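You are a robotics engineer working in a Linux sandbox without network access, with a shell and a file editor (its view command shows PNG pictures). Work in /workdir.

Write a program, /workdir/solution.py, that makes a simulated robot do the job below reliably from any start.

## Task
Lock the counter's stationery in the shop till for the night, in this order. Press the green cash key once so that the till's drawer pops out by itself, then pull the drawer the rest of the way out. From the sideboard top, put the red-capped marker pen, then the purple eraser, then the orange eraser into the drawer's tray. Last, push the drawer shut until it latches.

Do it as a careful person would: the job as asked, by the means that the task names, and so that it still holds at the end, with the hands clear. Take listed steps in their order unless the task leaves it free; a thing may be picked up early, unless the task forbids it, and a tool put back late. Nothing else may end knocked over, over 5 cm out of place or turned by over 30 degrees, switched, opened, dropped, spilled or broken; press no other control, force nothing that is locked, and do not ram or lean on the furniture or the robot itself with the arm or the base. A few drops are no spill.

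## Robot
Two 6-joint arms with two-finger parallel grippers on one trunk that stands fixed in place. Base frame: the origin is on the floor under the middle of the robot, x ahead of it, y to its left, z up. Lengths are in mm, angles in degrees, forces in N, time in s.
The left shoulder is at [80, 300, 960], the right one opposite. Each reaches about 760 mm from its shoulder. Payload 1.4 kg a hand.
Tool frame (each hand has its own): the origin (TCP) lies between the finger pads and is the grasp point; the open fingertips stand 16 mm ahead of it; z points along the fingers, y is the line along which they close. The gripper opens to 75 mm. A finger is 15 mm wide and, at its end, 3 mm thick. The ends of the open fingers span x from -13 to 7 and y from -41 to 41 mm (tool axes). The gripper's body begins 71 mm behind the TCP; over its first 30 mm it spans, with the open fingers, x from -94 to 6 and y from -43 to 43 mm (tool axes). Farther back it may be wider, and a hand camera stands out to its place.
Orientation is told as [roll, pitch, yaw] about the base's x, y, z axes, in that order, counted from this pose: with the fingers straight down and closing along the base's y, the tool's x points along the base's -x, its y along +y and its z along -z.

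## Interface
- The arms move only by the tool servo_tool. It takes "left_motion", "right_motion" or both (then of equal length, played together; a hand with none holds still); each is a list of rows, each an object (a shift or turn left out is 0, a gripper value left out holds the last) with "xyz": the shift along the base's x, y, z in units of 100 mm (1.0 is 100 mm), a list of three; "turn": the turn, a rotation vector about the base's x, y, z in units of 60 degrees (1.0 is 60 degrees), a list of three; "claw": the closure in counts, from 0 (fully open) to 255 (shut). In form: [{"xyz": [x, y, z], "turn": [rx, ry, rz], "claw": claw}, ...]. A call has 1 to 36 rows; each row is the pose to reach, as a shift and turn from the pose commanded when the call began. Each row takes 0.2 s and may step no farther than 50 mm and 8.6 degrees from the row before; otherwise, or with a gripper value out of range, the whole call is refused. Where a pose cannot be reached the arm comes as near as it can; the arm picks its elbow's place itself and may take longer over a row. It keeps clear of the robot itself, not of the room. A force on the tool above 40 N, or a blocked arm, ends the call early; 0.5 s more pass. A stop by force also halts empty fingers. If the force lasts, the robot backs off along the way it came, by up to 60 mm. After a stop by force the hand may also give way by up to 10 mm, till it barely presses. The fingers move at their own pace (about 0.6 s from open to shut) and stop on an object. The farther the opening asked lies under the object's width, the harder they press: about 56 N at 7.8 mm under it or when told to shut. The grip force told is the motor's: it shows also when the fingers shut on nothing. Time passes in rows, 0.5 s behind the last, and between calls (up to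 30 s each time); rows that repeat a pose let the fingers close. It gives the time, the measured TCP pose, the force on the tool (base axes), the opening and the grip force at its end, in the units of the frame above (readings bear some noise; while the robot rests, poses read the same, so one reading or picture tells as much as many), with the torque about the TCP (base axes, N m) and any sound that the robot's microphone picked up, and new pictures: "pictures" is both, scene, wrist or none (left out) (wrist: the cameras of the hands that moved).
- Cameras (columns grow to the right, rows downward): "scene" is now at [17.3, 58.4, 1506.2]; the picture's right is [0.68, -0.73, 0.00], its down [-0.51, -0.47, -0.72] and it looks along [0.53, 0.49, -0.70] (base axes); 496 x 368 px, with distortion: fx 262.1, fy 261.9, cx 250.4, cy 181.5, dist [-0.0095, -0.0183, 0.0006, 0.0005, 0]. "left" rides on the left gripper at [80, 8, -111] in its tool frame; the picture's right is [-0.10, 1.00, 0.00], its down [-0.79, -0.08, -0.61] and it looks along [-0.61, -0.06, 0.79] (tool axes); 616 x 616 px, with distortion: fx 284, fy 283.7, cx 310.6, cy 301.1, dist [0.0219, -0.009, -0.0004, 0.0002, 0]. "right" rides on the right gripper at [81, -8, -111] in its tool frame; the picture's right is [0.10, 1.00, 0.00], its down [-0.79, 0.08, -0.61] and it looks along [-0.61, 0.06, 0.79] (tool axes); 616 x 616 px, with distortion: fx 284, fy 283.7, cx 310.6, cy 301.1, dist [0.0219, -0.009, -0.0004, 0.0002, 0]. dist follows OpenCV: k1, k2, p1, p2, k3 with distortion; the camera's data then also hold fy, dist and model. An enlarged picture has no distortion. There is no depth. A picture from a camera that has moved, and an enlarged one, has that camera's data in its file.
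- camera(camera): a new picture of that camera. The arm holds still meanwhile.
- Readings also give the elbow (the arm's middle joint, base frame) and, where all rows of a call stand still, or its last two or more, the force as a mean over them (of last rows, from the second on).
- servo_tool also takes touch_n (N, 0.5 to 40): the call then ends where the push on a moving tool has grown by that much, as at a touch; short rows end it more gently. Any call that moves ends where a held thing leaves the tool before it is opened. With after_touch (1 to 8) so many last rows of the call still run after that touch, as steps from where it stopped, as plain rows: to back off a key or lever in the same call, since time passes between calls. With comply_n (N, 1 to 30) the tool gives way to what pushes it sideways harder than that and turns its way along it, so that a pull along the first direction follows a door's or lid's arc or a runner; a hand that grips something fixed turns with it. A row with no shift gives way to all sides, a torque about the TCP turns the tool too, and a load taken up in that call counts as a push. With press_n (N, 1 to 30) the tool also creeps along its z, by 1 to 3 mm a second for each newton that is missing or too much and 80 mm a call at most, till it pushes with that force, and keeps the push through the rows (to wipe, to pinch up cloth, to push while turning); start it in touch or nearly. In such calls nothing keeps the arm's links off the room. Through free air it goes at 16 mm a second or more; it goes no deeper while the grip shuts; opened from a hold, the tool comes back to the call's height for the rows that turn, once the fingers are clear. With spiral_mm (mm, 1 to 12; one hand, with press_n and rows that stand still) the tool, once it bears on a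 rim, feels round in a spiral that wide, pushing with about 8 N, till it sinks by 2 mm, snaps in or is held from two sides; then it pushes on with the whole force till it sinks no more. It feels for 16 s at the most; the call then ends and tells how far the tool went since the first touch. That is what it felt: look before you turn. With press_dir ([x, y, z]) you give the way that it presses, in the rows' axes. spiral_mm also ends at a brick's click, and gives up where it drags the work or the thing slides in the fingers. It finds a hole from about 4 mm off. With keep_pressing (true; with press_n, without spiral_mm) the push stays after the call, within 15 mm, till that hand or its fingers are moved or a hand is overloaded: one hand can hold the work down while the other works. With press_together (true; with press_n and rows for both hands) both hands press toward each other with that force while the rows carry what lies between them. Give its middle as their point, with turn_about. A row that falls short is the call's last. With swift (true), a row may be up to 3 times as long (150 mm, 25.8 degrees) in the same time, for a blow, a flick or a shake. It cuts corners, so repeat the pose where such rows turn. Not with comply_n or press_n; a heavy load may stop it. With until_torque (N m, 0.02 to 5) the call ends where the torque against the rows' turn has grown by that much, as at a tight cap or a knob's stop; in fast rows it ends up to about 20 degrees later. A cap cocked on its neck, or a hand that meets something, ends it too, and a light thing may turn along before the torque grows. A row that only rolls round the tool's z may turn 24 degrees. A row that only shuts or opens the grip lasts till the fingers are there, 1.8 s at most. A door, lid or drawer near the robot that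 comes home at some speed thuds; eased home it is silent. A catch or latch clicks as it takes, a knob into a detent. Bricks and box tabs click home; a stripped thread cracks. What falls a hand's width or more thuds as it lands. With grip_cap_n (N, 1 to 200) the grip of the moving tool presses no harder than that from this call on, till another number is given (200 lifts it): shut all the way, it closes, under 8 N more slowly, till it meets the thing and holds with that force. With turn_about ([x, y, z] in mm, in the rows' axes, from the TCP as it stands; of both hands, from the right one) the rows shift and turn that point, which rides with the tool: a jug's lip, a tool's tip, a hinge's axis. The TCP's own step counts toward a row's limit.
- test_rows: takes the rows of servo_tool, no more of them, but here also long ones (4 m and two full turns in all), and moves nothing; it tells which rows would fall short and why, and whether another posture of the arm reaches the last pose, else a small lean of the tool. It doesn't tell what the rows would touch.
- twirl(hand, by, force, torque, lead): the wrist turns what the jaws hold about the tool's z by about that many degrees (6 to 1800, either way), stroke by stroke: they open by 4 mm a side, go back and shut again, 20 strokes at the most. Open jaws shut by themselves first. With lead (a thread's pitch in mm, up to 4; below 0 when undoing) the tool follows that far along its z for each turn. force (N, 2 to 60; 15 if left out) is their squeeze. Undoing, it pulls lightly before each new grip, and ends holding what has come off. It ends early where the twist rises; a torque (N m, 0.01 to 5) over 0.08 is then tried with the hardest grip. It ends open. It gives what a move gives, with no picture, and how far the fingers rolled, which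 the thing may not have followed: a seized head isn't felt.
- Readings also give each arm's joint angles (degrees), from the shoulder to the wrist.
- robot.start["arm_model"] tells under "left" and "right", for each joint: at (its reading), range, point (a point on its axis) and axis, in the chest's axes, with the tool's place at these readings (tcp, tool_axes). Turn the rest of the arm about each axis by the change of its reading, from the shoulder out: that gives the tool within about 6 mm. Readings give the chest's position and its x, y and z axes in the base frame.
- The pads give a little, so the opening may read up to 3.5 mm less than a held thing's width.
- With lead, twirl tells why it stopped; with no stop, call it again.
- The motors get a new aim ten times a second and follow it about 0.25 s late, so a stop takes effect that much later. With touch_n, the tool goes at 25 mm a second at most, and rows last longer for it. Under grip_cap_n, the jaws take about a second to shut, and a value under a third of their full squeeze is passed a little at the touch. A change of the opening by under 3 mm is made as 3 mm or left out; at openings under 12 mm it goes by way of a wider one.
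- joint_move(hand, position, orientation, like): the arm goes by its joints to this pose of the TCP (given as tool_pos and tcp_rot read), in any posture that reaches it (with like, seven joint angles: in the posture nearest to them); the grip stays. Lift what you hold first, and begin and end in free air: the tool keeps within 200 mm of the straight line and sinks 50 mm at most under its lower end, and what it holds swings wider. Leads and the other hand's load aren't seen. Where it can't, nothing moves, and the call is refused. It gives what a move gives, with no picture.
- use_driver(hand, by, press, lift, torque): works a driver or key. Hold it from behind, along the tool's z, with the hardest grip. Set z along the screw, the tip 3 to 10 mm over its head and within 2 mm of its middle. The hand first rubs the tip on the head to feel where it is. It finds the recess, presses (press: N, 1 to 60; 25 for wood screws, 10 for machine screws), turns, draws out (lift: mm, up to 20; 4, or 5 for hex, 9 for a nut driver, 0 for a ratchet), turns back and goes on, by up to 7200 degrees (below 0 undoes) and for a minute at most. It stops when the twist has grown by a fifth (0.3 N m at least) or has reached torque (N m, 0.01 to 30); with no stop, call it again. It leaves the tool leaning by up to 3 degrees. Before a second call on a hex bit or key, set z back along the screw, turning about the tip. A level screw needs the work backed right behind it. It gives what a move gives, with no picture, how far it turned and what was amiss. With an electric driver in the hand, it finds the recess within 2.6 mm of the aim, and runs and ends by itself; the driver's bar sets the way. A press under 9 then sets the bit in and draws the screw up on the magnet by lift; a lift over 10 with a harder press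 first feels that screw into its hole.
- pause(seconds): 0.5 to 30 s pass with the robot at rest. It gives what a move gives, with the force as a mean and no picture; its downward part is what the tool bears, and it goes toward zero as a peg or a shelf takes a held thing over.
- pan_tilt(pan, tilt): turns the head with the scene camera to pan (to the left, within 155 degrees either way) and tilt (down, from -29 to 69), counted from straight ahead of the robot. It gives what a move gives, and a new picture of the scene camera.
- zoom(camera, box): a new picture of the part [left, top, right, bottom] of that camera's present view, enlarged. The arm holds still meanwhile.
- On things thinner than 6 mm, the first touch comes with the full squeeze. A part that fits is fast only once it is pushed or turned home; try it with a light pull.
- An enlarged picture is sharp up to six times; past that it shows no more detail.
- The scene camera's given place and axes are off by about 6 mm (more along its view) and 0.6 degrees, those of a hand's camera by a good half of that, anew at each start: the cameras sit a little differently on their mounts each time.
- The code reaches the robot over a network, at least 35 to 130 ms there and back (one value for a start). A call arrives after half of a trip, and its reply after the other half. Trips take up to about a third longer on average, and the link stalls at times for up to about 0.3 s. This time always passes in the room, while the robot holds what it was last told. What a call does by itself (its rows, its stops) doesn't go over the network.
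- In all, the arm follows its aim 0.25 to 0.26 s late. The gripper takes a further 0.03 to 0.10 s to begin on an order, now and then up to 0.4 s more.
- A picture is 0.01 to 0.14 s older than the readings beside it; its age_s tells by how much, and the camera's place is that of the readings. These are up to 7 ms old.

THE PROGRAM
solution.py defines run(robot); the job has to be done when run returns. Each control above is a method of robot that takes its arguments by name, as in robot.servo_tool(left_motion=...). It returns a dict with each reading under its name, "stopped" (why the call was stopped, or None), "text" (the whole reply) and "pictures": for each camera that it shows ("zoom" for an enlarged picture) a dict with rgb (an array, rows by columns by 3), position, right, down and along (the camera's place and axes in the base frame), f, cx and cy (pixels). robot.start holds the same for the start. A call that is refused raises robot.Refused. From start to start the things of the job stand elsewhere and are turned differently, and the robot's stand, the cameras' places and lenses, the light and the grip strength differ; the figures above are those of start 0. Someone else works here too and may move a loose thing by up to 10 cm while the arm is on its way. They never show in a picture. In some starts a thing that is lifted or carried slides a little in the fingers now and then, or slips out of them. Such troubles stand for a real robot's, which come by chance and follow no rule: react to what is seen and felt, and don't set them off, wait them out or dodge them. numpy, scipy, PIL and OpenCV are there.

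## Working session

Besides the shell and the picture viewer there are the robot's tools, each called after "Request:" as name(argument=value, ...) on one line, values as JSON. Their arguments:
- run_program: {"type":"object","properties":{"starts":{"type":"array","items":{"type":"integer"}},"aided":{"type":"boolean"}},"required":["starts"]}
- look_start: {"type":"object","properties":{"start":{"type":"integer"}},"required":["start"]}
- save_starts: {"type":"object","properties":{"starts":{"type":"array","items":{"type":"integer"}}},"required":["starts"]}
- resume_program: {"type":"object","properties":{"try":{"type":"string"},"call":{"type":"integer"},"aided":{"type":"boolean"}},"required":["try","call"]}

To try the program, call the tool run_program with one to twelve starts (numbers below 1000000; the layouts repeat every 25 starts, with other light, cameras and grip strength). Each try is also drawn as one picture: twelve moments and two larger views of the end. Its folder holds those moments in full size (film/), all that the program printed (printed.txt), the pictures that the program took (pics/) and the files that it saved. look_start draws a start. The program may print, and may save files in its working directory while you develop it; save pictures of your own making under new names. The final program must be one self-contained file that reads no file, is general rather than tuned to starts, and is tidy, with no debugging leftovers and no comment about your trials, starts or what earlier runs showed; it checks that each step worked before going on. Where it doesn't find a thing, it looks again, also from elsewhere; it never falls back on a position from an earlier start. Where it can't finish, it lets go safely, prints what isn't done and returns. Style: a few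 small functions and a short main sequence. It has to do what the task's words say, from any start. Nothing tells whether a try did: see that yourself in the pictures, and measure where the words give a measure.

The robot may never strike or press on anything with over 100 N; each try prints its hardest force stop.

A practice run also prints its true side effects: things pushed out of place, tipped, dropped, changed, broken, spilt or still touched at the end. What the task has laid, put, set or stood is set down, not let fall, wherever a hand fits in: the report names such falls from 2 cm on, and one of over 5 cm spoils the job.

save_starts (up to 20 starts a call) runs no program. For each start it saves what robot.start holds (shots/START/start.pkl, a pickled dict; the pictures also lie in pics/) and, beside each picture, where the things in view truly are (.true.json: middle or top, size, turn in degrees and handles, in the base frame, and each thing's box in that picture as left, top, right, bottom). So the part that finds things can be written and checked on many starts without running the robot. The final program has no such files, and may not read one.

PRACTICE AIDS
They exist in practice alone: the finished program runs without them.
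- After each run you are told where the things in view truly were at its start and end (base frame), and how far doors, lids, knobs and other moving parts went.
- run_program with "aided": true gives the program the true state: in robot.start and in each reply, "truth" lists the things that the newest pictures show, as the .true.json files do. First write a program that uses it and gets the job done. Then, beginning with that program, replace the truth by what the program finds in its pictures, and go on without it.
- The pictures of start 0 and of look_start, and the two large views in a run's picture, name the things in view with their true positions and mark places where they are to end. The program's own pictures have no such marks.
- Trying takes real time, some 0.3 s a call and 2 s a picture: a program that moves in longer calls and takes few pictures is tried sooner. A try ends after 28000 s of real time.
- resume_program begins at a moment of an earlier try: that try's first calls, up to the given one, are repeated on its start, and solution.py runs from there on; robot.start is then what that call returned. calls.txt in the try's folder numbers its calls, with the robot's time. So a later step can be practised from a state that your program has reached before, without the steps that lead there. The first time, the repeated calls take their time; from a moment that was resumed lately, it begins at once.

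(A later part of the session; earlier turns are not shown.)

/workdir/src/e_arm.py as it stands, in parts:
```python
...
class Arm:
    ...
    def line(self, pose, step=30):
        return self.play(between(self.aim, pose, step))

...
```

```bash
cd /workdir && cat src/c_world.py src/e_arm.py src/z_dev.py tmp/aided.py
```

```text
# ---------------------------------------------------------------- what stands on the sideboard

class Counter:
    """The till's place, its drawer, and the boxes that the hands have to keep off."""

    def __init__(self, origin, yaw):
        self.origin, self.yaw, self.axes = origin, yaw, turn('Z', yaw)
        self.drawer = 0.0
        self.things = {}
        self.clutter = []

    def at(self, x, y, z):
        return self.origin + np.stack(np.broadcast_arrays(x, y, z), -1) @ self.axes.T

    def local(self, point):
        return (point - self.origin) @ self.axes

    def box(self, x, y, z, margin=20):
        return Box(self.at(np.mean(x), np.mean(y), np.mean(z)), np.ptp([x, y, z], axis=1) / 2, self.yaw, margin)

    def till(self):
        """Foot, key deck, the keys but the cash key, and display."""
        return [self.box((-170, 170), (-165, 165), (0, 90)), self.box((-150, 165), (-155, 155), (90, 125), 15),
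                self.box((-90, -50), (-76, 132), (125, KEY_TOP)), self.box((50, 165), (-155, 155), (125, 205))]

    def cash_key(self):
        return self.box((-90, -50), (-132, -92), (125, KEY_TOP))

    def drawer_front(self, out):
        return self.box((FRONT_X - out, FRONT_X + FRONT_THICKNESS - out), (-163, 163), (0, FRONT_TOP))

    def drawer_walls(self, out):
        """The tray's two sides, and the part of the drawer behind it."""
        front, back = TRAY_X[0] - out, TRAY_X[1] - out
        return [self.box((front, back), (side * TRAY_Y, side * (TRAY_Y + 7)), (0, 66)) for side in (1, -1)] + [
            self.box((back, TRAY_X[1]), (-TRAY_Y - 7, TRAY_Y + 7), (0, 66))]

    def loose(self, but=None):
        return self.clutter + [box for thing, box in self.things.items() if thing != but]

    def everything(self, but=None):
        return (self.till() + [self.cash_key(), self.drawer_front(self.drawer)] + self.drawer_walls(self.drawer)
                + self.loose(but))


# ---------------------------------------------------------------- choosing the hand's poses

def by_tip(tip, axes):
    return tip - axes @ FINGERTIP, axes


def backed_off(pose, distance=50):
    """The pose from which to come in: above it and a little behind."""
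    place, axes = pose
    way = UP - 0.4 * axes[..., 2]
    return place + distance * way / np.linalg.norm(way, axis=-1, keepdims=True), axes


def plan_press(counter):
    """Shut fingertips on the cash key, with room for the key's stroke and the drawer's jump."""
    boxes = counter.till() + counter.loose() + [counter.box((FRONT_X - TRAVEL, -170), (-163, 163), (0, FRONT_TOP))]

    def pose(heading, tilt, roll, dx, dy):
        axes = tool_axes(heading, tilt, 0) @ turn('Z', roll)
        return by_tip(counter.at(*CASH_KEY) + np.stack([dx, dy, 0 * dx], -1), axes)

    def cost(hand, heading, tilt, roll, dx, dy):
        place, axes = pose(heading, tilt, roll, dx, dy)
        return (strain(hand, place - 3 * UP, axes, 0, boxes) + strain(hand, *backed_off((place, axes)), 0, boxes)
                + ((tilt - 25) / 60) ** 2 + (roll / 150) ** 2 + (dx ** 2 + dy ** 2) / 10 ** 2)

    plan = search(cost, [(-120, 120), (0, 80), (-110, 110), (-9, 9), (-9, 9)])
    return plan, pose(*plan.values)


def plan_pull(counter, opening):
    """Fingers astride the top edge of the drawer's front."""
    def pose(out, y, heading, tilt, lean):
        axes = tool_axes(counter.yaw + 90 * np.sign(heading), tilt, lean)
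        return by_tip(counter.at(FRONT_X + FRONT_THICKNESS / 2 - out, y, FRONT_TOP - 18), axes)

    def cost(hand, y, heading, tilt, lean):
        return (sum(strain(hand, *pose(out, y, heading, tilt, lean), opening, counter.till() + counter.drawer_walls(out))
                    for out in (counter.drawer, TRAVEL))
                + strain(hand, *backed_off(pose(counter.drawer, y, heading, tilt, lean)), opening, counter.till())
                + (y / 120) ** 2 + ((tilt - 10) / 40) ** 2 + (lean / 8) ** 2)

    plan = search(cost, [(-110, 110), (-1, 1), (-10, 45), (-12, 12)])
    return plan, pose(counter.drawer, *plan.values)


def plan_push(counter):
    """Shut fingertips against the drawer's face, from wide open to a little past shut."""
    def pose(out, y, swivel, tilt):
        return by_tip(counter.at(FRONT_X - out, y, 55), tool_axes(counter.yaw + swivel, tilt, 0))

    def cost(hand, y, swivel, tilt):
        return (sum(strain(hand, *pose(out, y, swivel, tilt), 0, counter.till()[1:] + counter.loose(), TOP_Z - 20)
                    for out in (counter.drawer + 40, -25))
                + (y / 120) ** 2 + (swivel / 25) ** 2 + ((tilt - 55) / 10) ** 2)

    plan = search(cost, [(-110, 110), (-35, 35), (48, 65)])
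    return plan, pose(counter.drawer, *plan.values)


Grasp = namedtuple('Grasp', 'pose opening width load cost')


def resting(pinch, axes, points, floor):
    """The pose with the pinch over that place and the lowest of the tool's points on the floor."""
    place = pinch - axes @ PINCH
    return place + np.multiply.outer(floor - carried(place, axes, points)[..., 2].min(-1), UP), axes


def grasp_on(lying, heading, tilt, lean, shift, spare):
    """A pinch across a thing or, if it is short enough, from end to end; it turns in line with the jaws."""
    length, breadth, height = 2 * lying.half
    endwise = (abs(wrap(heading - lying.yaw, 180)) > 55) & (length < FULL_OPENING - 10)
    skew = wrap(heading - lying.yaw - 90 * endwise, 180)
    along, width = np.where(endwise, breadth, length), np.where(endwise, length, breadth)
    offset = shift * (along / 2 - 8)
    axes = tool_axes(heading, tilt, lean)
    pinch = lying.centre + turn('Z', heading - skew)[..., 0] * offset[..., None]
    pose = resting(pinch, axes, finger_points(width), lying.centre[2] - height / 2)
    outline = np.array(list(itertools.product(np.linspace(-0.5, 0.5, 7), (-0.5, 0.5), (-0.5, 0.5))))
    size = np.stack(np.broadcast_arrays(along, width, height), -1)
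    middle = pinch - turn('Z', heading)[..., 0] * offset[..., None]
    load = (carried(middle, turn('Z', heading), outline * size[..., None, :]) - pose[0][..., None, :]) @ axes
    opening = np.minimum(width + spare + 40 * abs(np.sin(np.radians(skew))), FULL_OPENING)
    cost = ((tilt - 10) / 60) ** 2 + (lean * width / 220) ** 2 + (skew / np.where(endwise, 10, 16)) ** 2
    cost += (shift / 0.6) ** 2 + 2.5 * endwise + ((36 - spare) / 18) ** 2
    return Grasp(pose, opening, width, load, cost)


def laid_at(counter, grasp, floor, x, y, heading, tilt, lean):
    """The pose that rests the held thing on the floor with its middle at x, y of the till."""
    axes = tool_axes(heading, tilt, lean)
    pinch = counter.at(x, y, 0) + (axes @ (PINCH - grasp.load.mean(-2))[..., None])[..., 0]
    return resting(pinch, axes, np.concatenate([grasp.load, finger_points(grasp.width)], -2), floor)


def taking_cost(hand, lying, grasp, boxes):
    floor = lying.centre[2] - lying.half[2]
    return grasp.cost + sum(strain(hand, *pose, grasp.opening, boxes, floor)
                            for pose in (grasp.pose, backed_off(grasp.pose))) / 1.5


def laying_cost(hand, grasp, pose, floor, boxes):
    load = carried(*pose, grasp.load)
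    fall = load[..., 2].mean(-1) - floor - np.ptp(carried(*grasp.pose, grasp.load)[..., 2], axis=-1) / 2
    return ((fall / 7) ** 2 + penalty(gaps(load, 0, boxes)).sum(-1)
            + sum(strain(hand, *p, np.minimum(grasp.width + 14, FULL_OPENING), boxes, floor)
                  for p in (pose, (pose[0] + 45 * UP, pose[1]), (pose[0] + 90 * UP, pose[1]))) / 2)


GRASP_BOUNDS = [(-170, 170), (-20, 58), (-20, 20), (-1, 1), (14, 36)]
LAY_BOUNDS = [(-170, 170), (-20, 55), (-25, 25)]


def tray_site(counter):
    middle = np.mean(TRAY_X) - counter.drawer
    return TOP_Z + TRAY_FLOOR, [(middle - 22, middle + 22), (-105, 105)], lambda x, y: ((x - middle) / 25) ** 2


def handy_site(counter):
    """The sideboard beside the till, best where a hand reaches both it and the tray with ease."""
    tray = counter.at(np.mean(TRAY_X) - counter.drawer, 60, 0)

    def stretch(x, y):
        return np.min([sum(np.maximum(np.linalg.norm((place - shoulder(hand))[..., :2], axis=-1) - 500, 0)
                           for place in (counter.at(x, y, 0), tray)) for hand in SIDE], 0) / 25

    return TOP_Z, [(-145, -40), (225, 420)], stretch


def plan_carry(counter, thing, site):
    """A grasp and a place to lay the thing, chosen together since the grasp limits the laying."""
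    lying, boxes = counter.things[thing], counter.everything(but=thing)
    floor, area, site_cost = site

    def cost(hand, *values):
        grasp = grasp_on(lying, *values[:5])
        pose = laid_at(counter, grasp, floor, *values[5:])
        return (taking_cost(hand, lying, grasp, boxes) + laying_cost(hand, grasp, pose, floor, boxes)
                + site_cost(*values[5:7]) + (values[9] / 20) ** 2)

    near = [hand for hand in SIDE if np.linalg.norm(lying.centre - shoulder(hand)) < 760] or SIDE
    return search(cost, GRASP_BOUNDS + area + LAY_BOUNDS, near, rounds=100)


# ---------------------------------------------------------------- moving an arm

def turn_between(axes, target):
    return Rotation.from_matrix(target @ axes.T).as_rotvec(degrees=True)


def turned(axes, vector):
    return Rotation.from_rotvec(vector, degrees=True).as_matrix() @ axes


def between(pose, target, step=30):
    """Poses on the straight way to the target, a row's length apart."""
    shift, twist = target[0] - pose[0], turn_between(pose[1], target[1])
    count = int(max(np.linalg.norm(shift) / step, np.linalg.norm(twist) / 7)) + 1
    return [(pose[0] + share * shift, turned(pose[1], share * twist)) for share in np.arange(1, count + 1) / count]


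def joint_path(hand, stops):
    """Poses on the way through these joint angles, a row's length apart."""
    poses = []
    for start, end in itertools.pairwise(stops):
        place, axes = forward(hand, np.linspace(start, end, 21))
        rows = max(np.linalg.norm(np.diff(place, axis=0), axis=1).max() / 45,
                   max(np.linalg.norm(turn_between(a, b)) for a, b in itertools.pairwise(axes)) / 8) * 20
        poses += zip(*forward(hand, np.linspace(start, end, int(rows) + 2)[1:]))
    return poses


class Arm:
    """One arm. Its joints are soft, so the pose it is aimed at and the pose it reads are kept apart."""

    def __init__(self, robot, hand):
        self.robot, self.hand, self.reply = robot, hand, robot.start
        self.aim = self.pose

    @property
    def pose(self):
        axes = Rotation.from_euler('xyz', self.reply[f'{self.hand}_tcp_rot'], degrees=True).as_matrix() @ DOWN
        return np.array(self.reply[f'{self.hand}_tool_pos']), axes

    @property
    def opening(self):
        return self.reply[f'{self.hand}_gripper_width']

    @property
    def clicked(self):
        return 'click' in str(self.reply.get('heard'))

    def play(self, poses, opening=None):
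        """Go through the poses; False if the robot ended the move early."""
        for first in range(0, len(poses), 20):
            part = poses[first:first + 20]
            rows = [{'xyz': ((place - self.aim[0]) / 100).tolist(), 'turn': (turn_between(self.aim[1], axes) / 60).tolist()}
                    for place, axes in part]
            if opening is not None:
                rows[0]['claw'] = int(255 * (1 - min(opening / FULL_OPENING, 1)))
            self.reply = self.robot.servo_tool(**{f'{self.hand}_motion': rows})
            self.aim = self.pose if self.reply['stopped'] else part[-1]
            log(self)  #DEV
            if self.reply['stopped']:
                return False
        return True

    def grip(self, opening):
        self.play([self.aim], opening)

    def line(self, pose, step=30):
        return self.play(between(self.aim, pose, step))

    def shift(self, vector, step=30):
        return self.line((self.aim[0] + vector, self.aim[1]), step)

    def settle(self, pose, within=2.0):
        """Trim the aim until the arm reads this pose."""
        for _ in range(4):
            miss, twist = pose[0] - self.pose[0], turn_between(self.pose[1], pose[1])
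            if np.linalg.norm(miss) < within or np.linalg.norm(self.aim[0] + miss - pose[0]) > 20:
                break
            self.line((self.aim[0] + 0.8 * miss, turned(self.aim[1], 0.5 * twist)))

    def feel(self, through, way, farthest, step=4, until=lambda: False):
        """Creep along the line through that point until the tool no longer follows; False if it met nothing."""
        track = [self.pose[0] @ way]
        for _ in range(int(farthest / step)):
            aside = through - self.pose[0]
            aside -= way * (aside @ way)
            if not self.play([(self.aim[0] + step * way + np.clip(0.6 * aside, -2.5, 2.5), self.aim[1])]) or until():
                return True
            track.append(self.pose[0] @ way)
            if len(track) > 2 and track[-1] - track[-3] < 0.4 * step and self.aim[0] @ way - track[-1] > 2 * step:
                return True
        return False

    def travel(self, pose, boxes, opening=None, load=np.empty((0, 3))):
        """Swing to the pose by the joints, leaning back from the shoulder as far as it takes to pass over the boxes."""
        start, end = (inverse(self.hand, *p)[0] for p in (self.aim, pose))
        width = self.opening if opening is None else max(opening, self.opening)
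        boxes = boxes + [Box(np.array([0, 0, TOP_Z - 500]), np.array([2000, 2000, 500]), 0, 20)]

        def stops(first, second):
            back = np.array([0, -1, 0, 0, 0, 0])
            return [start] + [q + lift * back for q, lift in ((start, first), (end, second)) if lift] + [end]

        def cost(lifts):
            joints = np.vstack([np.linspace(a, b, 30) for a, b in itertools.pairwise(stops(*lifts))])
            place, axes = forward(self.hand, joints)
            centres, radii = hand_balls(self.hand, place, axes, width)
            share = gaps(np.concatenate([centres, carried(place, axes, load)], 1), np.r_[radii, np.zeros(len(load))], boxes)
            wanted = np.minimum(np.minimum(share[0], share[-1]), 1.5)
            return np.maximum(wanted - share.min(0), 0).sum() + sum(lifts) / 150

        lifts = min(itertools.product((0, 4, 8, 14, 22, 32), repeat=2), key=cost)
        print('   travel', lifts, round(cost(lifts) - sum(lifts) / 150, 2))  #DEV
        return self.play(joint_path(self.hand, stops(*lifts)), opening)

    def park(self, boxes):
        """Out to the side and clear of the head camera's view."""
        return self.travel(forward(self.hand, np.array([85 * SIDE[self.hand], -10, 90, 80, 0, 0])), boxes)

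    def picture(self):
        return self.robot.camera(camera=self.hand)['pictures'][self.hand]


np.set_printoptions(suppress=True, precision=1, linewidth=250)
import builtins
def print(*a):
    with open('log.txt', 'a') as f: builtins.print(*a, file=f)
def log(a):
    r = a.reply
    print(f"    {r['t']:.0f}s {a.hand[0]} at {a.pose[0]} err {a.pose[0] - a.aim[0]} {np.linalg.norm(turn_between(a.aim[1], a.pose[1])):.1f} F {r[a.hand + '_ft_force']} w {a.opening}", r['stopped'] or '', r.get('heard', ''))
    with open('joints.txt', 'a') as f: builtins.print(a.hand, r['t'], *inverse(a.hand, *a.aim)[0].round(2), *inverse(a.hand, *a.pose)[0].round(2), file=f)


def project(p, P):
    d = np.array(P, float) - p['position']
    return np.array([p['cx'] + p['f'] * d @ p['right'] / (d @ p['along']), p['cy'] + p['f'] * d @ p['down'] / (d @ p['along'])])
def zoom(robot, p, P, half):
    c = project(p, P); h = half * p['f'] / np.linalg.norm(P - p['position'])
    return robot.zoom(camera='scene', box=[int(c[0] - h * 4 / 3), int(c[1] - h), int(c[0] + h * 4 / 3), int(c[1] + h)])
def true(r, name): return [t for t in r['truth'] if t['name'] == name]
def snap(arm, tag):
    r = arm.robot.camera(camera=arm.hand)
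    print('SNAP', tag, arm.hand, arm.pose[0].tolist(), np.round(arm.pose[1], 4).tolist(), [(t['name'], t['centre'], t.get('yaw', t.get('now')), t.get('tilt')) for t in r['truth'] if t['name'] in ('eraser', 'marker pen', 'till drawer')])
def run(robot):
    k, d = true(robot.start, 'cash till key')[0], true(robot.start, 'till drawer')[0]
    yaw = np.degrees(np.arctan2(-d['axis'][1], -d['axis'][0]))
    c = Counter(np.array(k['handles'][0]) - turn('Z', yaw) @ CASH_KEY, yaw)
    c.clutter = [c.box((16, 184), (265, 515), (0, 95)), c.box((-10, 16), (378, 402), (20, 52), 12), c.box((-132, -108), (348, 372), (0, 2), 4)]
    arms = {h: Arm(robot, h) for h in SIDE}
    for a in arms.values():
        a.shift(100 * UP); a.park(c.everything())
    t = c.at(-130, 130, 0) - [35, 0, 1498]
    p = robot.pan_tilt(pan=float(np.degrees(np.arctan2(t[1], t[0]))), tilt=float(np.degrees(np.arctan2(-t[2], np.hypot(*t[:2])))))['pictures']['scene']
    zoom(robot, p, c.at(-70, 0, 130), 130); zoom(robot, p, c.at(-180, 0, 50), 170)
    r = zoom(robot, p, c.at(-50, 340, 0), 190)
    for T, t in zip(THINGS, true(r, 'marker pen') + true(r, 'eraser')):
        c.things[T] = Box(np.array(t['centre']), np.array(T.size) / 2, t['yaw'], 10)
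    plan, pose = plan_press(c); a = arms[plan.hand]; print('PRESS', plan)
    a.travel(backed_off(pose), c.everything(), 0); a.settle(backed_off(pose)); snap(a, 'key')
    near = (pose[0] + 12 * UP, pose[1]); a.line(near, 15)
    a.feel(pose[0], -UP, 40, until=lambda: a.clicked)
    a.line(backed_off(pose)); c.drawer = TRAVEL; a.park(c.everything())
    c.drawer = true(zoom(robot, p, c.at(-230, 0, 50), 170), 'till drawer')[0]['now']
    plan, pose = plan_pull(c, 45); a = arms[plan.hand]; print('PULL', plan, c.drawer)
    a.travel(backed_off(pose), c.everything(), 45); a.settle(backed_off(pose)); snap(a, 'pull')
    a.line(pose, 15); a.settle(pose); a.grip(0)
    a.shift(-(TRAVEL - c.drawer - 10) * c.axes[:, 0], 12); a.feel(a.pose[0], -c.axes[:, 0], 60, 5)
    print('pulled', c.local(a.pose[0] + a.pose[1] @ FINGERTIP))
    a.line(a.pose); a.grip(35); a.line(backed_off(a.aim)); c.drawer = TRAVEL; a.park(c.everything())
    print('drawer', true(zoom(robot, p, c.at(-260, 0, 50), 170), 'till drawer')[0]['now'])
    for T in THINGS:
        site = tray_site(c); plan = plan_carry(c, T, site); a = arms[plan.hand]; print('CARRY', T.name, plan)
        for o in arms.values():
            if o is not a: o.park(c.everything())
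        g = grasp_on(c.things[T], *plan.values[:5])
        a.travel(backed_off(g.pose), c.everything(), g.opening); a.settle(backed_off(g.pose)); snap(a, 'hover ' + T.name)
        near = (g.pose[0] + 10 * UP, g.pose[1]); a.line(near, 15)
        a.feel(g.pose[0], -UP, 48); print('touch at', a.pose[0] - g.pose[0]); a.grip(0); a.line(backed_off(g.pose), 15); snap(a, 'held')
        if a.opening < 5: print('MISSED'); continue
        pose = laid_at(c, g, site[0], *plan.values[5:]); above = (pose[0] + 80 * UP, pose[1])
        if not a.travel(above, c.everything(T), load=g.load): continue
        a.settle(above); snap(a, 'above')
        near = (pose[0] + 12 * UP, pose[1]); a.line(near, 15); a.feel(pose[0], -UP, 48); print('laid at', a.pose[0] - pose[0])
        a.grip(a.opening + 14); a.line(above, 20); snap(a, 'laid')
        c.things[T] = Box(c.at(*plan.values[5:7], TRAY_FLOOR + T.size[2] / 2), np.array(T.size) / 2, plan.values[7] + 90 * (g.width > 50), 10)
    a.park(c.everything()); zoom(robot, p, c.at(-260, 0, 50), 170)
    plan, pose = plan_push(c); a = arms[plan.hand]; print('PUSH', plan); way = c.axes[:, 0]
    before = (pose[0] - 35 * way, pose[1])
    a.travel((before[0] + 70 * UP, pose[1]), c.everything(), 0); a.line(before); a.settle(before)
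    a.shift((35 + c.drawer - 15) * way, 15)
    a.feel(pose[0], way, 80, 6, until=lambda: a.clicked); print('pushed', c.local(a.pose[0] + a.pose[1] @ FINGERTIP))
    a.shift(-60 * way); c.drawer = 0; a.park(c.everything()); zoom(robot, p, c.at(-260, 0, 50), 170)
```

```bash
cd /workdir && ls runs/007_start11 runs/007_start11/pics && cut -c1-330 runs/007_start11/log.txt | head -40; echo; cut -c1-330 runs/007_start22/log.txt | head -40
```

```text
runs/007_start11:
calls.txt
film
film.png
joints.txt
log.txt
pics
printed.txt
solution.py

runs/007_start11/pics:
000_left.json
000_left.png
000_right.json
000_right.png
000_scene.json
000_scene.png
006_scene.json
006_scene.png
007_zoom.json
007_zoom.png
008_zoom.json
008_zoom.png
009_zoom.json
009_zoom.png
015_left.json
015_left.png
024_zoom.json
024_zoom.png
029_left.json
029_left.png
054_zoom.json
054_zoom.png
060_left.json
060_left.png
071_left.json
071_left.png
076_left.json
076_left.png
094_left.json
094_left.png
100_left.json
100_left.png
112_left.json
112_left.png
118_left.json
118_left.png
136_left.json
136_left.png
143_left.json
143_left.png
152_left.json
152_left.png
157_left.json
157_left.png
174_left.json
174_left.png
178_zoom.json
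178_zoom.png
195_zoom.json
195_zoom.png
    1s l at [397.9 303.1 982.1] err [ 0.   0.5 -3.2] 0.9 F [-1.3, 0.1, -2.7] w 75.1  
   travel (0, 0) 0.0
    4s l at [  83.1  548.2 1084.2] err [1.7 3.1 3.4] 0.2 F [1.0, 3.8, 4.1] w 75.1  
    6s r at [ 396.1 -303.6  976.7] err [-1.1 -1.3 -7.6] 0.8 F [-3.6, 0.2, -3.6] w 75.1  
   travel (0, 0) 0.0
    9s r at [  80.2 -545.7 1081.3] err [-1.2 -0.6  0.5] 0.2 F [1.3, -3.4, 3.5] w 75.1  
PRESS Plan(cost=np.float64(1.267293437689794), hand='left', values=array([  7.8,  58.4, -61. ,   0.2,  -0.8]))
   travel (0, 8) 0.0
    16s l at [ 633.1  376.8 1089.4] err [-4.9 -1.   2.7] 0.7 F [-11.2, -0.5, -6.4] w 0.0  
    18s l at [ 711.   122.9 1002.4] err [ 0.5 -0.4  7.1] 0.8 F [8.0, -2.6, 3.0] w 0.0  
    19s l at [711.3 124.  998.9] err [1.2 0.4 9.2] 0.9 F [0.0, -0.8, 1.9] w 0.0  
    20s l at [710.9 124.  996.4] err [1.4 1.  9.6] 0.9 F [-0.6, -0.9, 1.5] w 0.0  
SNAP key left [710.9, 124.0, 996.4] [[-0.1316, -0.516, 0.8465], [-0.9019, 0.4168, 0.1139], [-0.4115, -0.7484, -0.5202]] [('till drawer', [669.0, 216.0, 832.0], 0.0, None), ('marker pen', [389.0, 397.0, 809.0], 62.0, 0), ('eraser', [465.0, 369.0, 806.0], -76.0, 0), ('eraser', [504.0, 436.0, 806.0], -58.0, 0)]
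    21s l at [721.3 122.6 963. ] err [-2.6 -2.5  3.8] 0.1 F [-10.9, 3.9, -0.2] w 0.0  
    22s l at [723.2 125.2 960.6] err [-2.3 -1.4  5.4] 0.1 F [-12.9, 4.3, -1.7] w 0.0  
    22s l at [724.7 125.3 962.8] err [-1.3 -1.3 11.6] 0.7 F [-1.5, 0.1, 1.3] w 0.0  
    23s l at [711.7 123.4 978.5] err [  1.2   0.1 -16.8] 1.7 F [-3.1, 2.1, -4.2] w 0.0  
   travel (4, 0) 0.0
    28s l at [ 314.7  617.4 1076.4] err [ 4.4  5.  -0.7] 0.5 F [3.2, 3.4, 3.7] w 0.0  
    30s l at [  83.2  549.8 1081.3] err [1.8 4.7 0.5] 0.5 F [1.1, 2.7, 4.0] w 0.0  
PULL Plan(cost=np.float64(56.960165058242445), hand='left', values=array([88.8, -0.6,  4.7, 12. ])) 0.0
   travel (0, 4) 0.01
    36s l at [512.6 189.6 965.6] err [-2.7  1.7  2.8] 0.7 F [-11.3, 4.4, -4.0] w 45.5  
    37s l at [512.8 187.7 933. ] err [-1.7 -0.5  1.3] 0.4 F [-4.0, 1.1, 0.1] w 45.5  
    37s l at [515.  187.8 933.3] err [-0.9 -0.9  2.7] 0.6 F [-12.8, 5.4, -4.0] w 45.5  
SNAP pull left [515.0, 187.8, 933.3] [[-0.6933, 0.6898, 0.2086], [0.7154, 0.6937, 0.0835], [-0.0872, 0.2071, -0.9744]] [('till drawer', [669.0, 216.0, 832.0], 0.0, None), ('marker pen', [389.0, 397.0, 809.0], 62.0, 0), ('eraser', [465.0, 369.0, 806.0], -76.0, 0), ('eraser', [504.0, 436.0, 806.0], -58.0, 0)]
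    39s l at [515.8 188.8 904. ] err [-1.6 -0.7 22.2] 1.3 F [6.9, -4.9, 9.9] w 45.5  
    40s l at [522.4 192.6 908.6] err [ 5.   3.1 26.8] 3.4 F [-0.7, -0.6, 7.4] w 0.0  
    43s l at [417.9  90.8 877. ] err [-0.5  0.3 -4.8] 0.9 F [5.6, -3.6, -0.2] w 0.0  
    44s l at [415.1  88.  876.9] err [ 0.2  1.  -4.9] 1.0 F [2.8, -2.0, -0.3] w 0.0  
    44s l at [411.5  83.8 877.5] err [ 0.1  0.4 -4.3] 0.9 F [6.4, -3.4, -0.6] w 0.0  
    45s l at [408.3  80.2 877.4] err [ 0.6  0.1 -4.1] 0.9 F [4.9, -2.9, -0.5] w 0.0  
    46s l at [404.9  77.7 877.1] err [ 1.1  0.9 -4.2] 0.9 F [3.5, -1.9, 0.6] w 0.0  
    47s l at [401.5  72.6 877.3] err [ 1.2 -0.7 -3.9] 0.8 F [5.0, -5.3, 0.8] w 0.0  
    48s l at [397.8  69.3 877.4] err [ 1.6 -1.  -3.6] 0.7 F [4.0, -2.4, -0.5] w 0.0  
    48s l at [393.9  67.1 876.7] err [ 1.7 -0.1 -4.1] 0.9 F [3.9, -3.5, 0.6] w 0.0  
    49s l at [389.8  62.9 876.7] err [ 1.  -0.7 -4.3] 0.9 F [4.4, -3.6, 0.7] w 0.0  
    50s l at [386.2  58.2 876.7] err [ 0.9 -1.8 -4.5] 0.7 F [4.6, -4.8, -0.3] w 0.0  
    50s l at [382.5  55.6 877. ] err [ 1.  -1.1 -4.3] 0.8 F [5.2, -3.5, -0.2] w 0.0  
    51s l at [378.3  52.7 877. ] err [ 0.3 -0.4 -4.3] 0.9 F [4.0, -2.3, -1.0] w 0.0  

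    1s l at [392.1 299.9 980.6] err [-2.6 -0.2 -6.5] 1.0 F [-2.6, 0.2, -2.2] w 75.0  
   travel (0, 0) 0.0
    4s l at [  80.9  545.3 1081.1] err [-0.5  0.2  0.3] 0.6 F [1.5, 3.9, 3.9] w 75.0  
    6s r at [ 396.  -300.8  979. ] err [-0.8 -0.4 -5.1] 0.7 F [-3.5, 0.4, -3.3] w 75.0  
   travel (0, 0) 0.0
    9s r at [  82.9 -546.6 1080.7] err [ 1.5 -1.5 -0.1] 0.4 F [3.2, -4.2, 5.4] w 75.0  
PRESS Plan(cost=np.float64(4.305706760764354), hand='left', values=array([  2. ,  73.6, -48.8,  -8.4,  -2.7]))
   travel (0, 8) 0.0
    16s l at [ 659.   451.2 1093. ] err [-2.7 -1.3  0.8] 0.8 F [-4.7, -1.7, -2.0] w 0.0  
    18s l at [ 766.9  122.7 1002.1] err [-1.4 -1.  11. ] 0.9 F [0.7, 0.0, 1.8] w 0.0  
    19s l at [767.5 123.5 992.7] err [-1.8 -1.  10.5] 0.9 F [-1.0, -0.8, 1.5] w 0.0  
SNAP key left [767.5, 123.5, 992.7] [[-0.158, -0.2279, 0.9608], [-0.7564, 0.6534, 0.0306], [-0.6347, -0.7219, -0.2757]] [('till drawer', [739.0, 216.0, 832.0], 0.0, None), ('marker pen', [457.0, 459.0, 809.0], -81.0, 0), ('eraser', [450.0, 337.0, 806.0], 116.0, 0), ('eraser', [533.0, 293.0, 806.0], 40.0, 0)]
    20s l at [783.2 122.7 964.7] err [-1.3 -1.6  8.9] 0.2 F [7.9, -2.2, 1.5] w 0.0  
    21s l at [783.7 123.1 959.3] err [-1.6 -2.1  7.5] 0.3 F [-3.3, 0.7, 0.5] w 0.0  
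    22s l at [785.4 124.5 957.7] err [-0.4 -1.5  9.9] 0.2 F [-11.2, 1.8, 0.9] w 0.0  
    23s l at [785.8 124.6 958.1] err [ 0.5 -1.2 14.3] 0.7 F [-0.5, 0.2, 1.9] w 0.0  
    24s l at [769.9 125.9 978.6] err [  1.6   2.2 -12.5] 1.1 F [0.1, 1.1, -2.2] w 0.0  
   travel (4, 0) 0.0
    28s l at [ 375.9  645.1 1077.6] err [ 3.   4.7 -0.5] 0.4 F [4.2, 3.4, 1.1] w 0.0  
    31s l at [  83.1  549.  1079.8] err [ 1.7  3.9 -1. ] 0.5 F [1.1, 3.5, 3.7] w 0.0  
PULL Plan(cost=np.float64(58.49524919071432), hand='left', values=array([110. ,  -0.8,  15.1,  12. ])) 0.0
   travel (4, 0) 0.01
    37s l at [553.7 291.2 962. ] err [-1.6  1.2  2.7] 0.5 F [-12.2, 0.8, -5.6] w 45.3  
    38s l at [564.  209.4 934.8] err [-2.7  2.3  3.4] 0.4 F [-12.3, 2.8, -3.8] w 45.3  
    38s l at [566.  206.9 932.5] err [-2.9  1.6  3.8] 0.4 F [-8.9, 2.6, -2.4] w 45.3  
SNAP pull left [566.0, 206.9, 932.5] [[-0.6469, 0.6897, 0.3253], [0.7185, 0.6942, -0.0429], [-0.2554, 0.206, -0.9446]] [('till drawer', [739.0, 216.0, 832.0], 0.0, None), ('marker pen', [457.0, 459.0, 809.0], -81.0, 0), ('eraser', [450.0, 337.0, 806.0], 116.0, 0), ('eraser', [533.0, 293.0, 806.0], 40.0, 0)]
    40s l at [572.1 206.7 902. ] err [ 0.6  0.2 20.4] 1.7 F [5.2, -2.0, 7.7] w 45.3  
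    41s l at [579.7 210.1 906. ] err [ 8.2  3.6 24.4] 3.8 F [1.9, -0.6, 7.2] w 0.0  
    44s l at [472.  108.4 876.4] err [-0.5  0.9 -5.2] 0.9 F [5.4, -2.3, 0.6] w 0.0  
    45s l at [468.8 105.3 876.1] err [-0.1  1.3 -5.5] 0.9 F [4.4, -1.6, 0.1] w 0.0  
    46s l at [466.8 101.2 877.1] err [ 1.4  0.8 -4.7] 0.8 F [4.3, -2.1, -0.3] w 0.0  
    46s l at [461.2  98.5 876.3] err [-0.1  1.  -5.1] 0.9 F [5.5, -2.3, -0.2] w 0.0  
    47s l at [458.6  95.3 876.5] err [ 0.6  1.6 -4.9] 0.9 F [4.1, -1.6, 0.5] w 0.0  
    48s l at [455.1  92.1 875.6] err [ 0.5  2.  -5.8] 0.9 F [4.1, -1.9, 0.6] w 0.0  
    49s l at [451.3  86.8 876.6] err [ 0.1  0.4 -5.3] 0.7 F [4.0, -2.5, -0.7] w 0.0  
    50s l at [447.9  83.9 876.9] err [ 0.5  0.8 -4.8] 0.7 F [4.0, -2.4, 0.4] w 0.0  
    50s l at [444.9  79.9 876.9] err [ 1.1  0.2 -4.5] 0.7 F [6.0, -3.5, -0.7] w 0.0  
    51s l at [440.4  76.7 876.3] err [ 0.6  0.1 -4.8] 0.8 F [5.3, -2.7, 0.7] w 0.0  
    52s l at [437.   74.2 876.3] err [ 0.8  1.1 -4.9] 0.8 F [4.2, -2.5, -0.5] w 0.0  
    53s l at [433.1  69.9 876.3] err [ 0.2  0.6 -5. ] 0.8 F [4.4, -3.4, 0.1] w 0.0  
```

```bash
cd /workdir && cat > tmp/jt.py <<'E'
import numpy as np, glob
import matplotlib; matplotlib.use('Agg')
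import matplotlib.pyplot as plt
fig,ax=plt.subplots(2,3,figsize=(15,9))
for f in sorted(glob.glob('runs/007_*/joints.txt')):
    rows=[l.split() for l in open(f)]
    for hand in ('left','right'):
        a=np.array([[float(x) for x in r[1:]] for r in rows if r[0]==hand])
        aim,rd=a[:,1:7],a[:,7:13]
        for j in range(6):
            ax.flat[j].plot(np.clip(np.diff(rd[:,j]),-3,3),(rd-aim)[1:,j],'.',ms=2)
            ax.flat[j].set_ylim(-3,3); ax.flat[j].set_title(f'joint {j}: read-aim vs motion'); ax.flat[j].grid(True)
plt.tight_layout(); plt.savefig('tmp/a.png',dpi=80)
E
python3 tmp/jt.py 2>&1 | tail -3
```

```text
    import matplotlib; matplotlib.use('Agg')
    ^^^^^^^^^^^^^^^^^
ModuleNotFoundError: No module named 'matplotlib'
```

```bash
cd /workdir && cat > tmp/plot.py <<'E'
import numpy as np, cv2
def panel(series, xr, yr, title, size=(480,340)):
    im=np.full((size[1],size[0],3),255,np.uint8)
    X=lambda x:int((x-xr[0])/(xr[1]-xr[0])*size[0]); Y=lambda y:int((yr[1]-y)/(yr[1]-yr[0])*size[1])
    def ticks(r):
        s=10**np.floor(np.log10((r[1]-r[0])/3)); s*= 1 if (r[1]-r[0])/s<9 else 2 if (r[1]-r[0])/s<18 else 5
        return np.arange(np.ceil(r[0]/s)*s,r[1],s)
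    for x in ticks(xr): cv2.line(im,(X(x),0),(X(x),size[1]),(220,220,220) if abs(x)>1e-9 else (120,120,120)); cv2.putText(im,f'{x:g}',(X(x)+2,size[1]-4),0,.35,(0,0,0))
    for y in ticks(yr): cv2.line(im,(0,Y(y)),(size[0],Y(y)),(220,220,220) if abs(y)>1e-9 else (120,120,120)); cv2.putText(im,f'{y:.3g}',(2,Y(y)-2),0,.35,(0,0,0))
    cols=[(200,0,0),(0,0,200),(0,150,0),(0,150,200),(150,0,150),(150,150,0)]
    for i,(x,y) in enumerate(series):
        for a,b in zip(x,y): cv2.circle(im,(X(a),Y(b)),1,cols[i%6],-1)
    cv2.putText(im,title,(40,14),0,.5,(0,0,0)); cv2.rectangle(im,(0,0),(size[0]-1,size[1]-1),(0,0,0))
    return im
def save(name,panels,cols):
    while len(panels)%cols: panels.append(np.full_like(panels[0],255))
    cv2.imwrite(name,np.vstack([np.hstack(panels[i:i+cols]) for i in range(0,len(panels),cols)]))
E
cat > tmp/jt.py <<'E'
import numpy as np, glob, sys
sys.path.insert(0,'tmp'); from plot import *
S=[[] for j in range(6)]
for f in sorted(glob.glob('runs/007_*/joints.txt')):
    rows=[l.split() for l in open(f)]
    for hand in ('left',):
        a=np.array([[float(x) for x in r[1:]] for r in rows if r[0]==hand])
        aim,rd=a[:,1:7],a[:,7:13]
        for j in range(6):
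            S[j].append((np.clip(np.diff(rd[:,j]),-3,3),(rd-aim)[1:,j]))
save('tmp/a.png',[panel(S[j],(-3.2,3.2),(-3,3),f'joint {j} read-aim vs motion') for j in range(6)],3)
E
python3 tmp/jt.py
```

```text
(no output)
```

View /workdir/tmp/a.png

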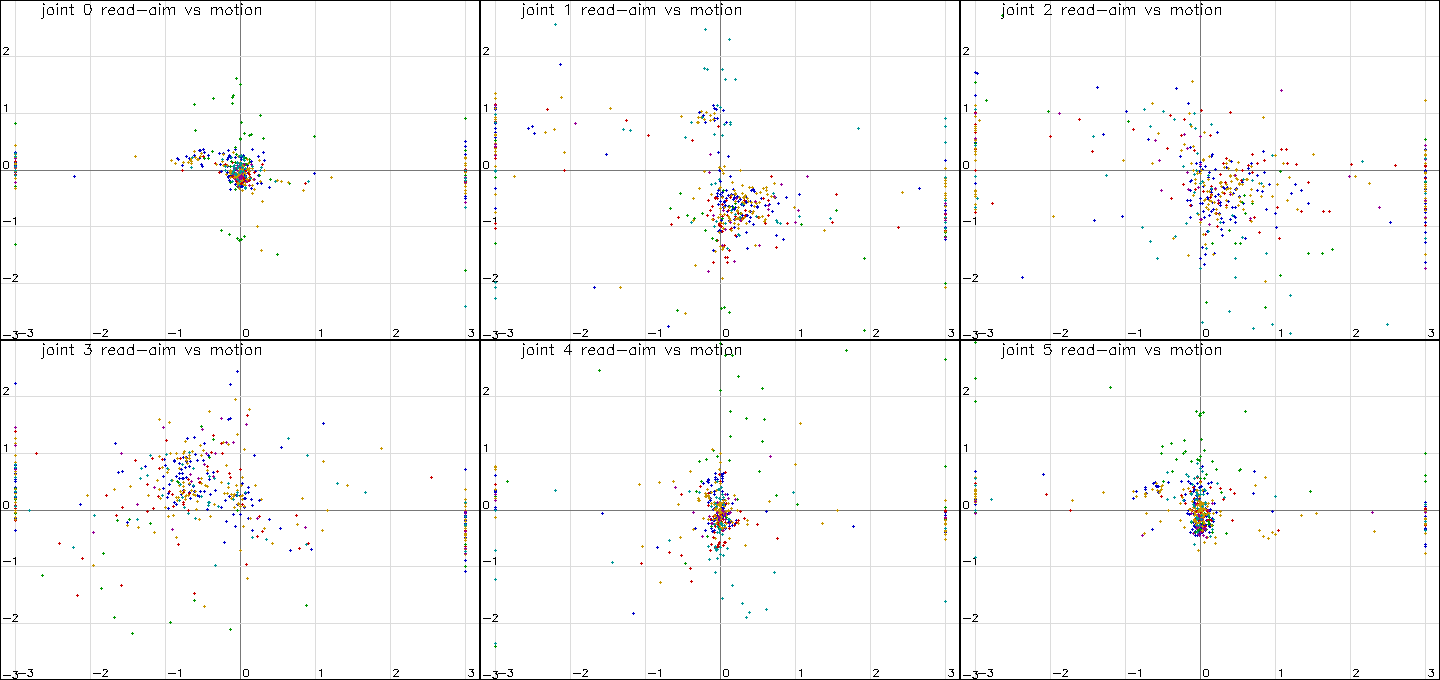

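```bash
cd /workdir && awk '/CARRY/{f=1} f' runs/007_start12/log.txt | cut -c1-300 | head -64; cat runs/007_start12/printed.txt | head -30; ls runs/007_start12/pics | grep png | tr '\n' ' '
```

```text
CARRY marker pen Plan(cost=np.float64(1.1025927524798547), hand='left', values=array([  54. ,   45.2,   -2.1,   -0.3,   36. , -265.1,   52.4,  -88.6,   45.3,    1.3]))
   travel (0, 0) 0.0
    59s r at [  83.1 -547.7 1081. ] err [ 1.7 -2.6  0.2] 0.7 F [0.4, -2.1, 2.3] w 35.0  
   travel (0, 0) 0.0
    64s l at [594.  346.9 911.8] err [-1.2  1.3  4.5] 0.4 F [-0.2, 0.2, 1.2] w 58.0  
    65s l at [620.8 227.5 869.4] err [-0.4  0.4  4.6] 0.4 F [-0.8, -0.5, 0.6] w 58.0  
    66s l at [622.7 224.9 869.7] err [ 1.1 -1.8  8.6] 0.7 F [6.1, -1.8, 2.2] w 58.0  
    66s l at [621.  226.5 860.9] err [ 0.6 -1.9  3.8] 0.7 F [9.3, -3.4, -0.4] w 58.0  
    67s l at [620.7 227.1 860.4] err [ 0.1 -1.8  0.1] 0.8 F [-0.7, 0.6, -0.2] w 58.0  
    68s l at [621.2 227.5 867.1] err [ 0.2 -1.3  3.3] 0.3 F [-8.0, 3.2, -0.3] w 58.0  
SNAP hover marker pen left [621.2, 227.5, 867.1] [[-0.3933, -0.8102, 0.4347], [-0.5831, 0.5853, 0.5633], [-0.7108, -0.0319, -0.7027]] [('till drawer', [577.0, -120.0, 832.0], 148.9, None), ('marker pen', [640.0, 254.0, 809.0], -121.0, 0), ('eraser', [631.0, 130.0, 806.0], -165.0, 0), ('eraser', [716
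    69s l at [629.1 234.5 835.1] err [ 1.2 -1.1  9.1] 1.1 F [-7.5, 2.9, 1.8] w 58.0  
    70s l at [629.1 235.2 831.3] err [ 1.9 -1.   9.3] 1.0 F [-2.3, 0.0, 1.2] w 58.0  
    71s l at [627.4 235.6 825.6] err [ 0.9 -0.8  7.6] 0.8 F [0.8, -1.4, 0.7] w 58.0  
    72s l at [628.7 235.3 824. ] err [ 1.9 -1.1 10. ] 1.1 F [-1.8, 0.4, 1.8] w 58.0  
    72s l at [627.3 235.5 818.9] err [ 1.  -1.1  8.9] 1.0 F [-0.5, -0.3, 1.4] w 58.0  
    73s l at [627.6 235.6 815.5] err [ 0.9 -1.   9.5] 0.9 F [-2.1, 0.4, 2.2] w 58.0  
    74s l at [627.7 235.7 815.1] err [ 0.9 -0.9 13.1] 0.9 F [-1.2, -0.4, 4.2] w 58.0  
    75s l at [627.7 235.6 815. ] err [ 0.7 -0.9 17. ] 0.8 F [-1.4, -1.9, 3.8] w 58.1  
touch at [-0.2  0.  -1. ]
    76s l at [627.9 237.  814. ] err [ 0.9  0.5 16. ] 1.1 F [-3.4, 0.7, 4.0] w 18.9  
    78s l at [618.6 231.2 853.9] err [0. 0. 0.] 0.0 F [-0.4, 1.1, -1.2] w 0.0 stopped in row 5 (left hand): the held thing left the tool; the commanded pose is now the measured one 
SNAP held left [618.6, 231.2, 853.9] [[-0.4014, -0.8132, 0.4214], [-0.5776, 0.5818, 0.5726], [-0.7108, -0.0135, -0.7033]] [('till drawer', [577.0, -120.0, 832.0], 148.9, None), ('marker pen', [629.0, 247.0, 809.0], -123.0, 0), ('eraser', [631.0, 130.0, 806.0], -165.0, 0), ('eraser', [716.0, 150.0, 8
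MISSED
CARRY purple eraser Plan(cost=np.float64(0.5140754698827016), hand='left', values=array([  14. ,   34.8,   -1.4,    0.1,   35.9, -262.1,   73.9,   -4.9,   33.8,   -5.1]))
   travel (0, 0) 0.0
    82s r at [  83.1 -547.3 1080.6] err [ 1.7 -2.2 -0.2] 0.7 F [0.5, -0.2, 0.0] w 35.0  
   travel (0, 0) 0.0
    84s l at [616.  130.4 854.4] err [ -2.5   3.  -11.8] 1.3 F [-2.4, 1.5, -1.9] w 59.1  
    85s l at [619.5 127.6 866.2] err [-1.   2.6 -9.4] 0.9 F [13.0, -5.5, 0.9] w 59.1  
SNAP hover purple eraser left [619.5, 127.6, 866.2] [[-0.7924, -0.2467, 0.5579], [-0.2153, 0.9688, 0.1226], [-0.5707, -0.0229, -0.8208]] [('till drawer', [577.0, -120.0, 832.0], 148.9, None), ('marker pen', [629.0, 247.0, 809.0], -123.0, 0), ('eraser', [631.0, 130.0, 806.0], -165.0, 0), ('eraser', [
    87s l at [627.9 127.1 836.6] err [ 1.1 -2.1  9.7] 0.9 F [0.2, -0.1, 1.1] w 59.1  
    88s l at [627.  128.5 830.5] err [ 0.9 -1.9  7.6] 0.8 F [1.7, -1.5, 0.9] w 59.1  
    88s l at [627.  128.4 828. ] err [ 1.  -2.4  9.1] 0.9 F [-0.4, -0.4, 0.9] w 59.1  
    89s l at [627.5 129.1 825.6] err [ 1.6 -2.2 10.7] 1.0 F [6.2, -2.5, 1.5] w 59.1  
    90s l at [626.7 129.5 820.5] err [ 1.2 -1.9  9.6] 0.9 F [0.9, 0.0, 2.1] w 59.1  
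    91s l at [627.1 129.2 817.3] err [ 1.5 -2.  10.4] 1.0 F [-2.3, 0.7, 2.4] w 59.1  
    91s l at [627.2 129.1 817.1] err [ 1.8 -2.1 14.2] 1.0 F [2.0, -1.5, 4.5] w 59.1  
    92s l at [627.2 129.1 816.9] err [ 2.1 -2.1 18. ] 1.1 F [2.2, -2.4, 6.2] w 59.1  
touch at [ 0.4 -0.1 -0. ]
    93s l at [630.8 132.9 816.8] err [ 5.7  1.7 17.9] 1.9 F [1.6, -0.9, 3.7] w 20.9  
    95s l at [616.8 131.2 852.1] err [ -1.7   3.8 -14.1] 1.3 F [0.2, 0.6, -2.8] w 20.9  
SNAP held left [616.8, 131.2, 852.1] [[-0.8036, -0.2447, 0.5426], [-0.2078, 0.9696, 0.1295], [-0.5577, -0.0087, -0.83]] [('till drawer', [577.0, -120.0, 832.0], 148.9, None), ('marker pen', [629.0, 247.0, 809.0], -123.0, 0), ('eraser', [620.0, 133.0, 840.0], -164.0, 2), ('eraser', [716.0, 150.0, 806
   travel (14, 0) 0.0
    98s l at [517.3 -43.9 922.3] err [3.4 1.  8.1] 1.3 F [1.6, -2.8, 3.2] w 20.9  
    98s l at [512.1 -44.2 911.5] err [0.9 1.5 3.8] 0.4 F [-4.1, 3.0, 0.0] w 20.9  
    99s l at [512.6 -44.1 912.4] err [-0.   2.1  2.6] 0.4 F [-6.2, 6.3, -2.8] w 20.9  
    100s l at [513.8 -45.7 914.3] err [0.1 1.2 3. ] 0.5 F [-5.3, 4.8, -1.2] w 20.9  
SNAP above left [513.8, -45.7, 914.3] [[-0.8326, 0.0864, 0.5472], [0.0247, 0.9926, -0.1191], [-0.5534, -0.0856, -0.8285]] [('till drawer', [577.0, -120.0, 832.0], 148.9, None), ('marker pen', [629.0, 247.0, 809.0], -123.0, 0), ('eraser', [517.0, -46.0, 902.0], 177.0, 5), ('eraser', [716.0, 150.0, 80
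    102s l at [514.4 -45.5 855.4] err [ 0.5 -0.6  9.2] 0.8 F [1.2, -1.9, 1.7] w 20.9  
    102s l at [513.2 -44.9 849.1] err [-0.4 -0.4  6.9] 0.4 F [-2.2, 1.3, 2.3] w 20.9  
    103s l at [514.  -44.8 845.6] err [-0.  -0.3  7.4] 0.5 F [0.3, -0.8, 1.5] w 20.9  
    104s l at [513.4 -45.7 841.6] err [-0.6 -1.1  7.4] 0.4 F [3.8, -2.4, 1.1] w 20.9  
    105s l at [514.4 -44.9 837.4] err [ 0.1 -0.8  7.2] 0.4 F [1.2, -2.3, 1.2] w 20.9  
    106s l at [515.  -45.7 835.8] err [ 1.  -1.6  9.6] 0.8 F [0.0, 0.6, 1.3] w 20.9  
    106s l at [517.5 -47.3 835.6] err [ 4.2 -3.7 13.4] 1.7 F [5.2, -5.4, 2.4] w 20.9  
    107s l at [521.1 -47.8 834.8] err [ 9.9 -5.6 16.6] 3.0 F [4.2, -4.1, 4.5] w 20.9  
laid at [ 7.2 -2.9  0.6]
    108s l at [521.3 -51.1 836. ] err [10.1 -8.9 17.8] 3.5 F [4.4, -3.9, 2.7] w 34.7  
    110s l at [514.1 -44.1 905.5] err [ 0.2  0.8 -8.7] 0.6 F [5.8, -5.4, -0.3] w 34.9  
SNAP laid left [514.1, -44.1, 905.5] [[-0.8354, 0.0839, 0.5432], [0.0263, 0.9933, -0.113], [-0.549, -0.0801, -0.832]] [('till drawer', [581.0, -120.0, 832.0], 145.0, None), ('marker pen', [629.0, 247.0, 809.0], -123.0, 0), ('eraser', [524.0, -49.0, 822.0], 177.0, 0), ('eraser', [716.0, 150.0, 806.0]
CARRY orange eraser Plan(cost=np.float64(4.007796069404762), hand='left', values=array([  -2.9,   48.8,   -0.6,   -0. ,   35.9, -254.3,   63.7,   -0.6,   39.9,   -1.1]))
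   travel (0, 0) 0.0
    113s r at [  83.1 -547.3 1080.6] err [ 1.7 -2.2 -0.2] 0.7 F [0.2, -0.8, -0.3] w 35.0  
000_left.png 000_right.png 000_scene.png 006_scene.png 007_zoom.png 008_zoom.png 009_zoom.png 014_right.png 026_zoom.png 031_right.png 049_zoom.png 058_left.png 071_left.png 076_left.png 089_left.png 095_left.png 108_left.png 114_left.png 125_left.png 129_left.png 138_left.png 141_zoom.png 158_zoom.png 
```

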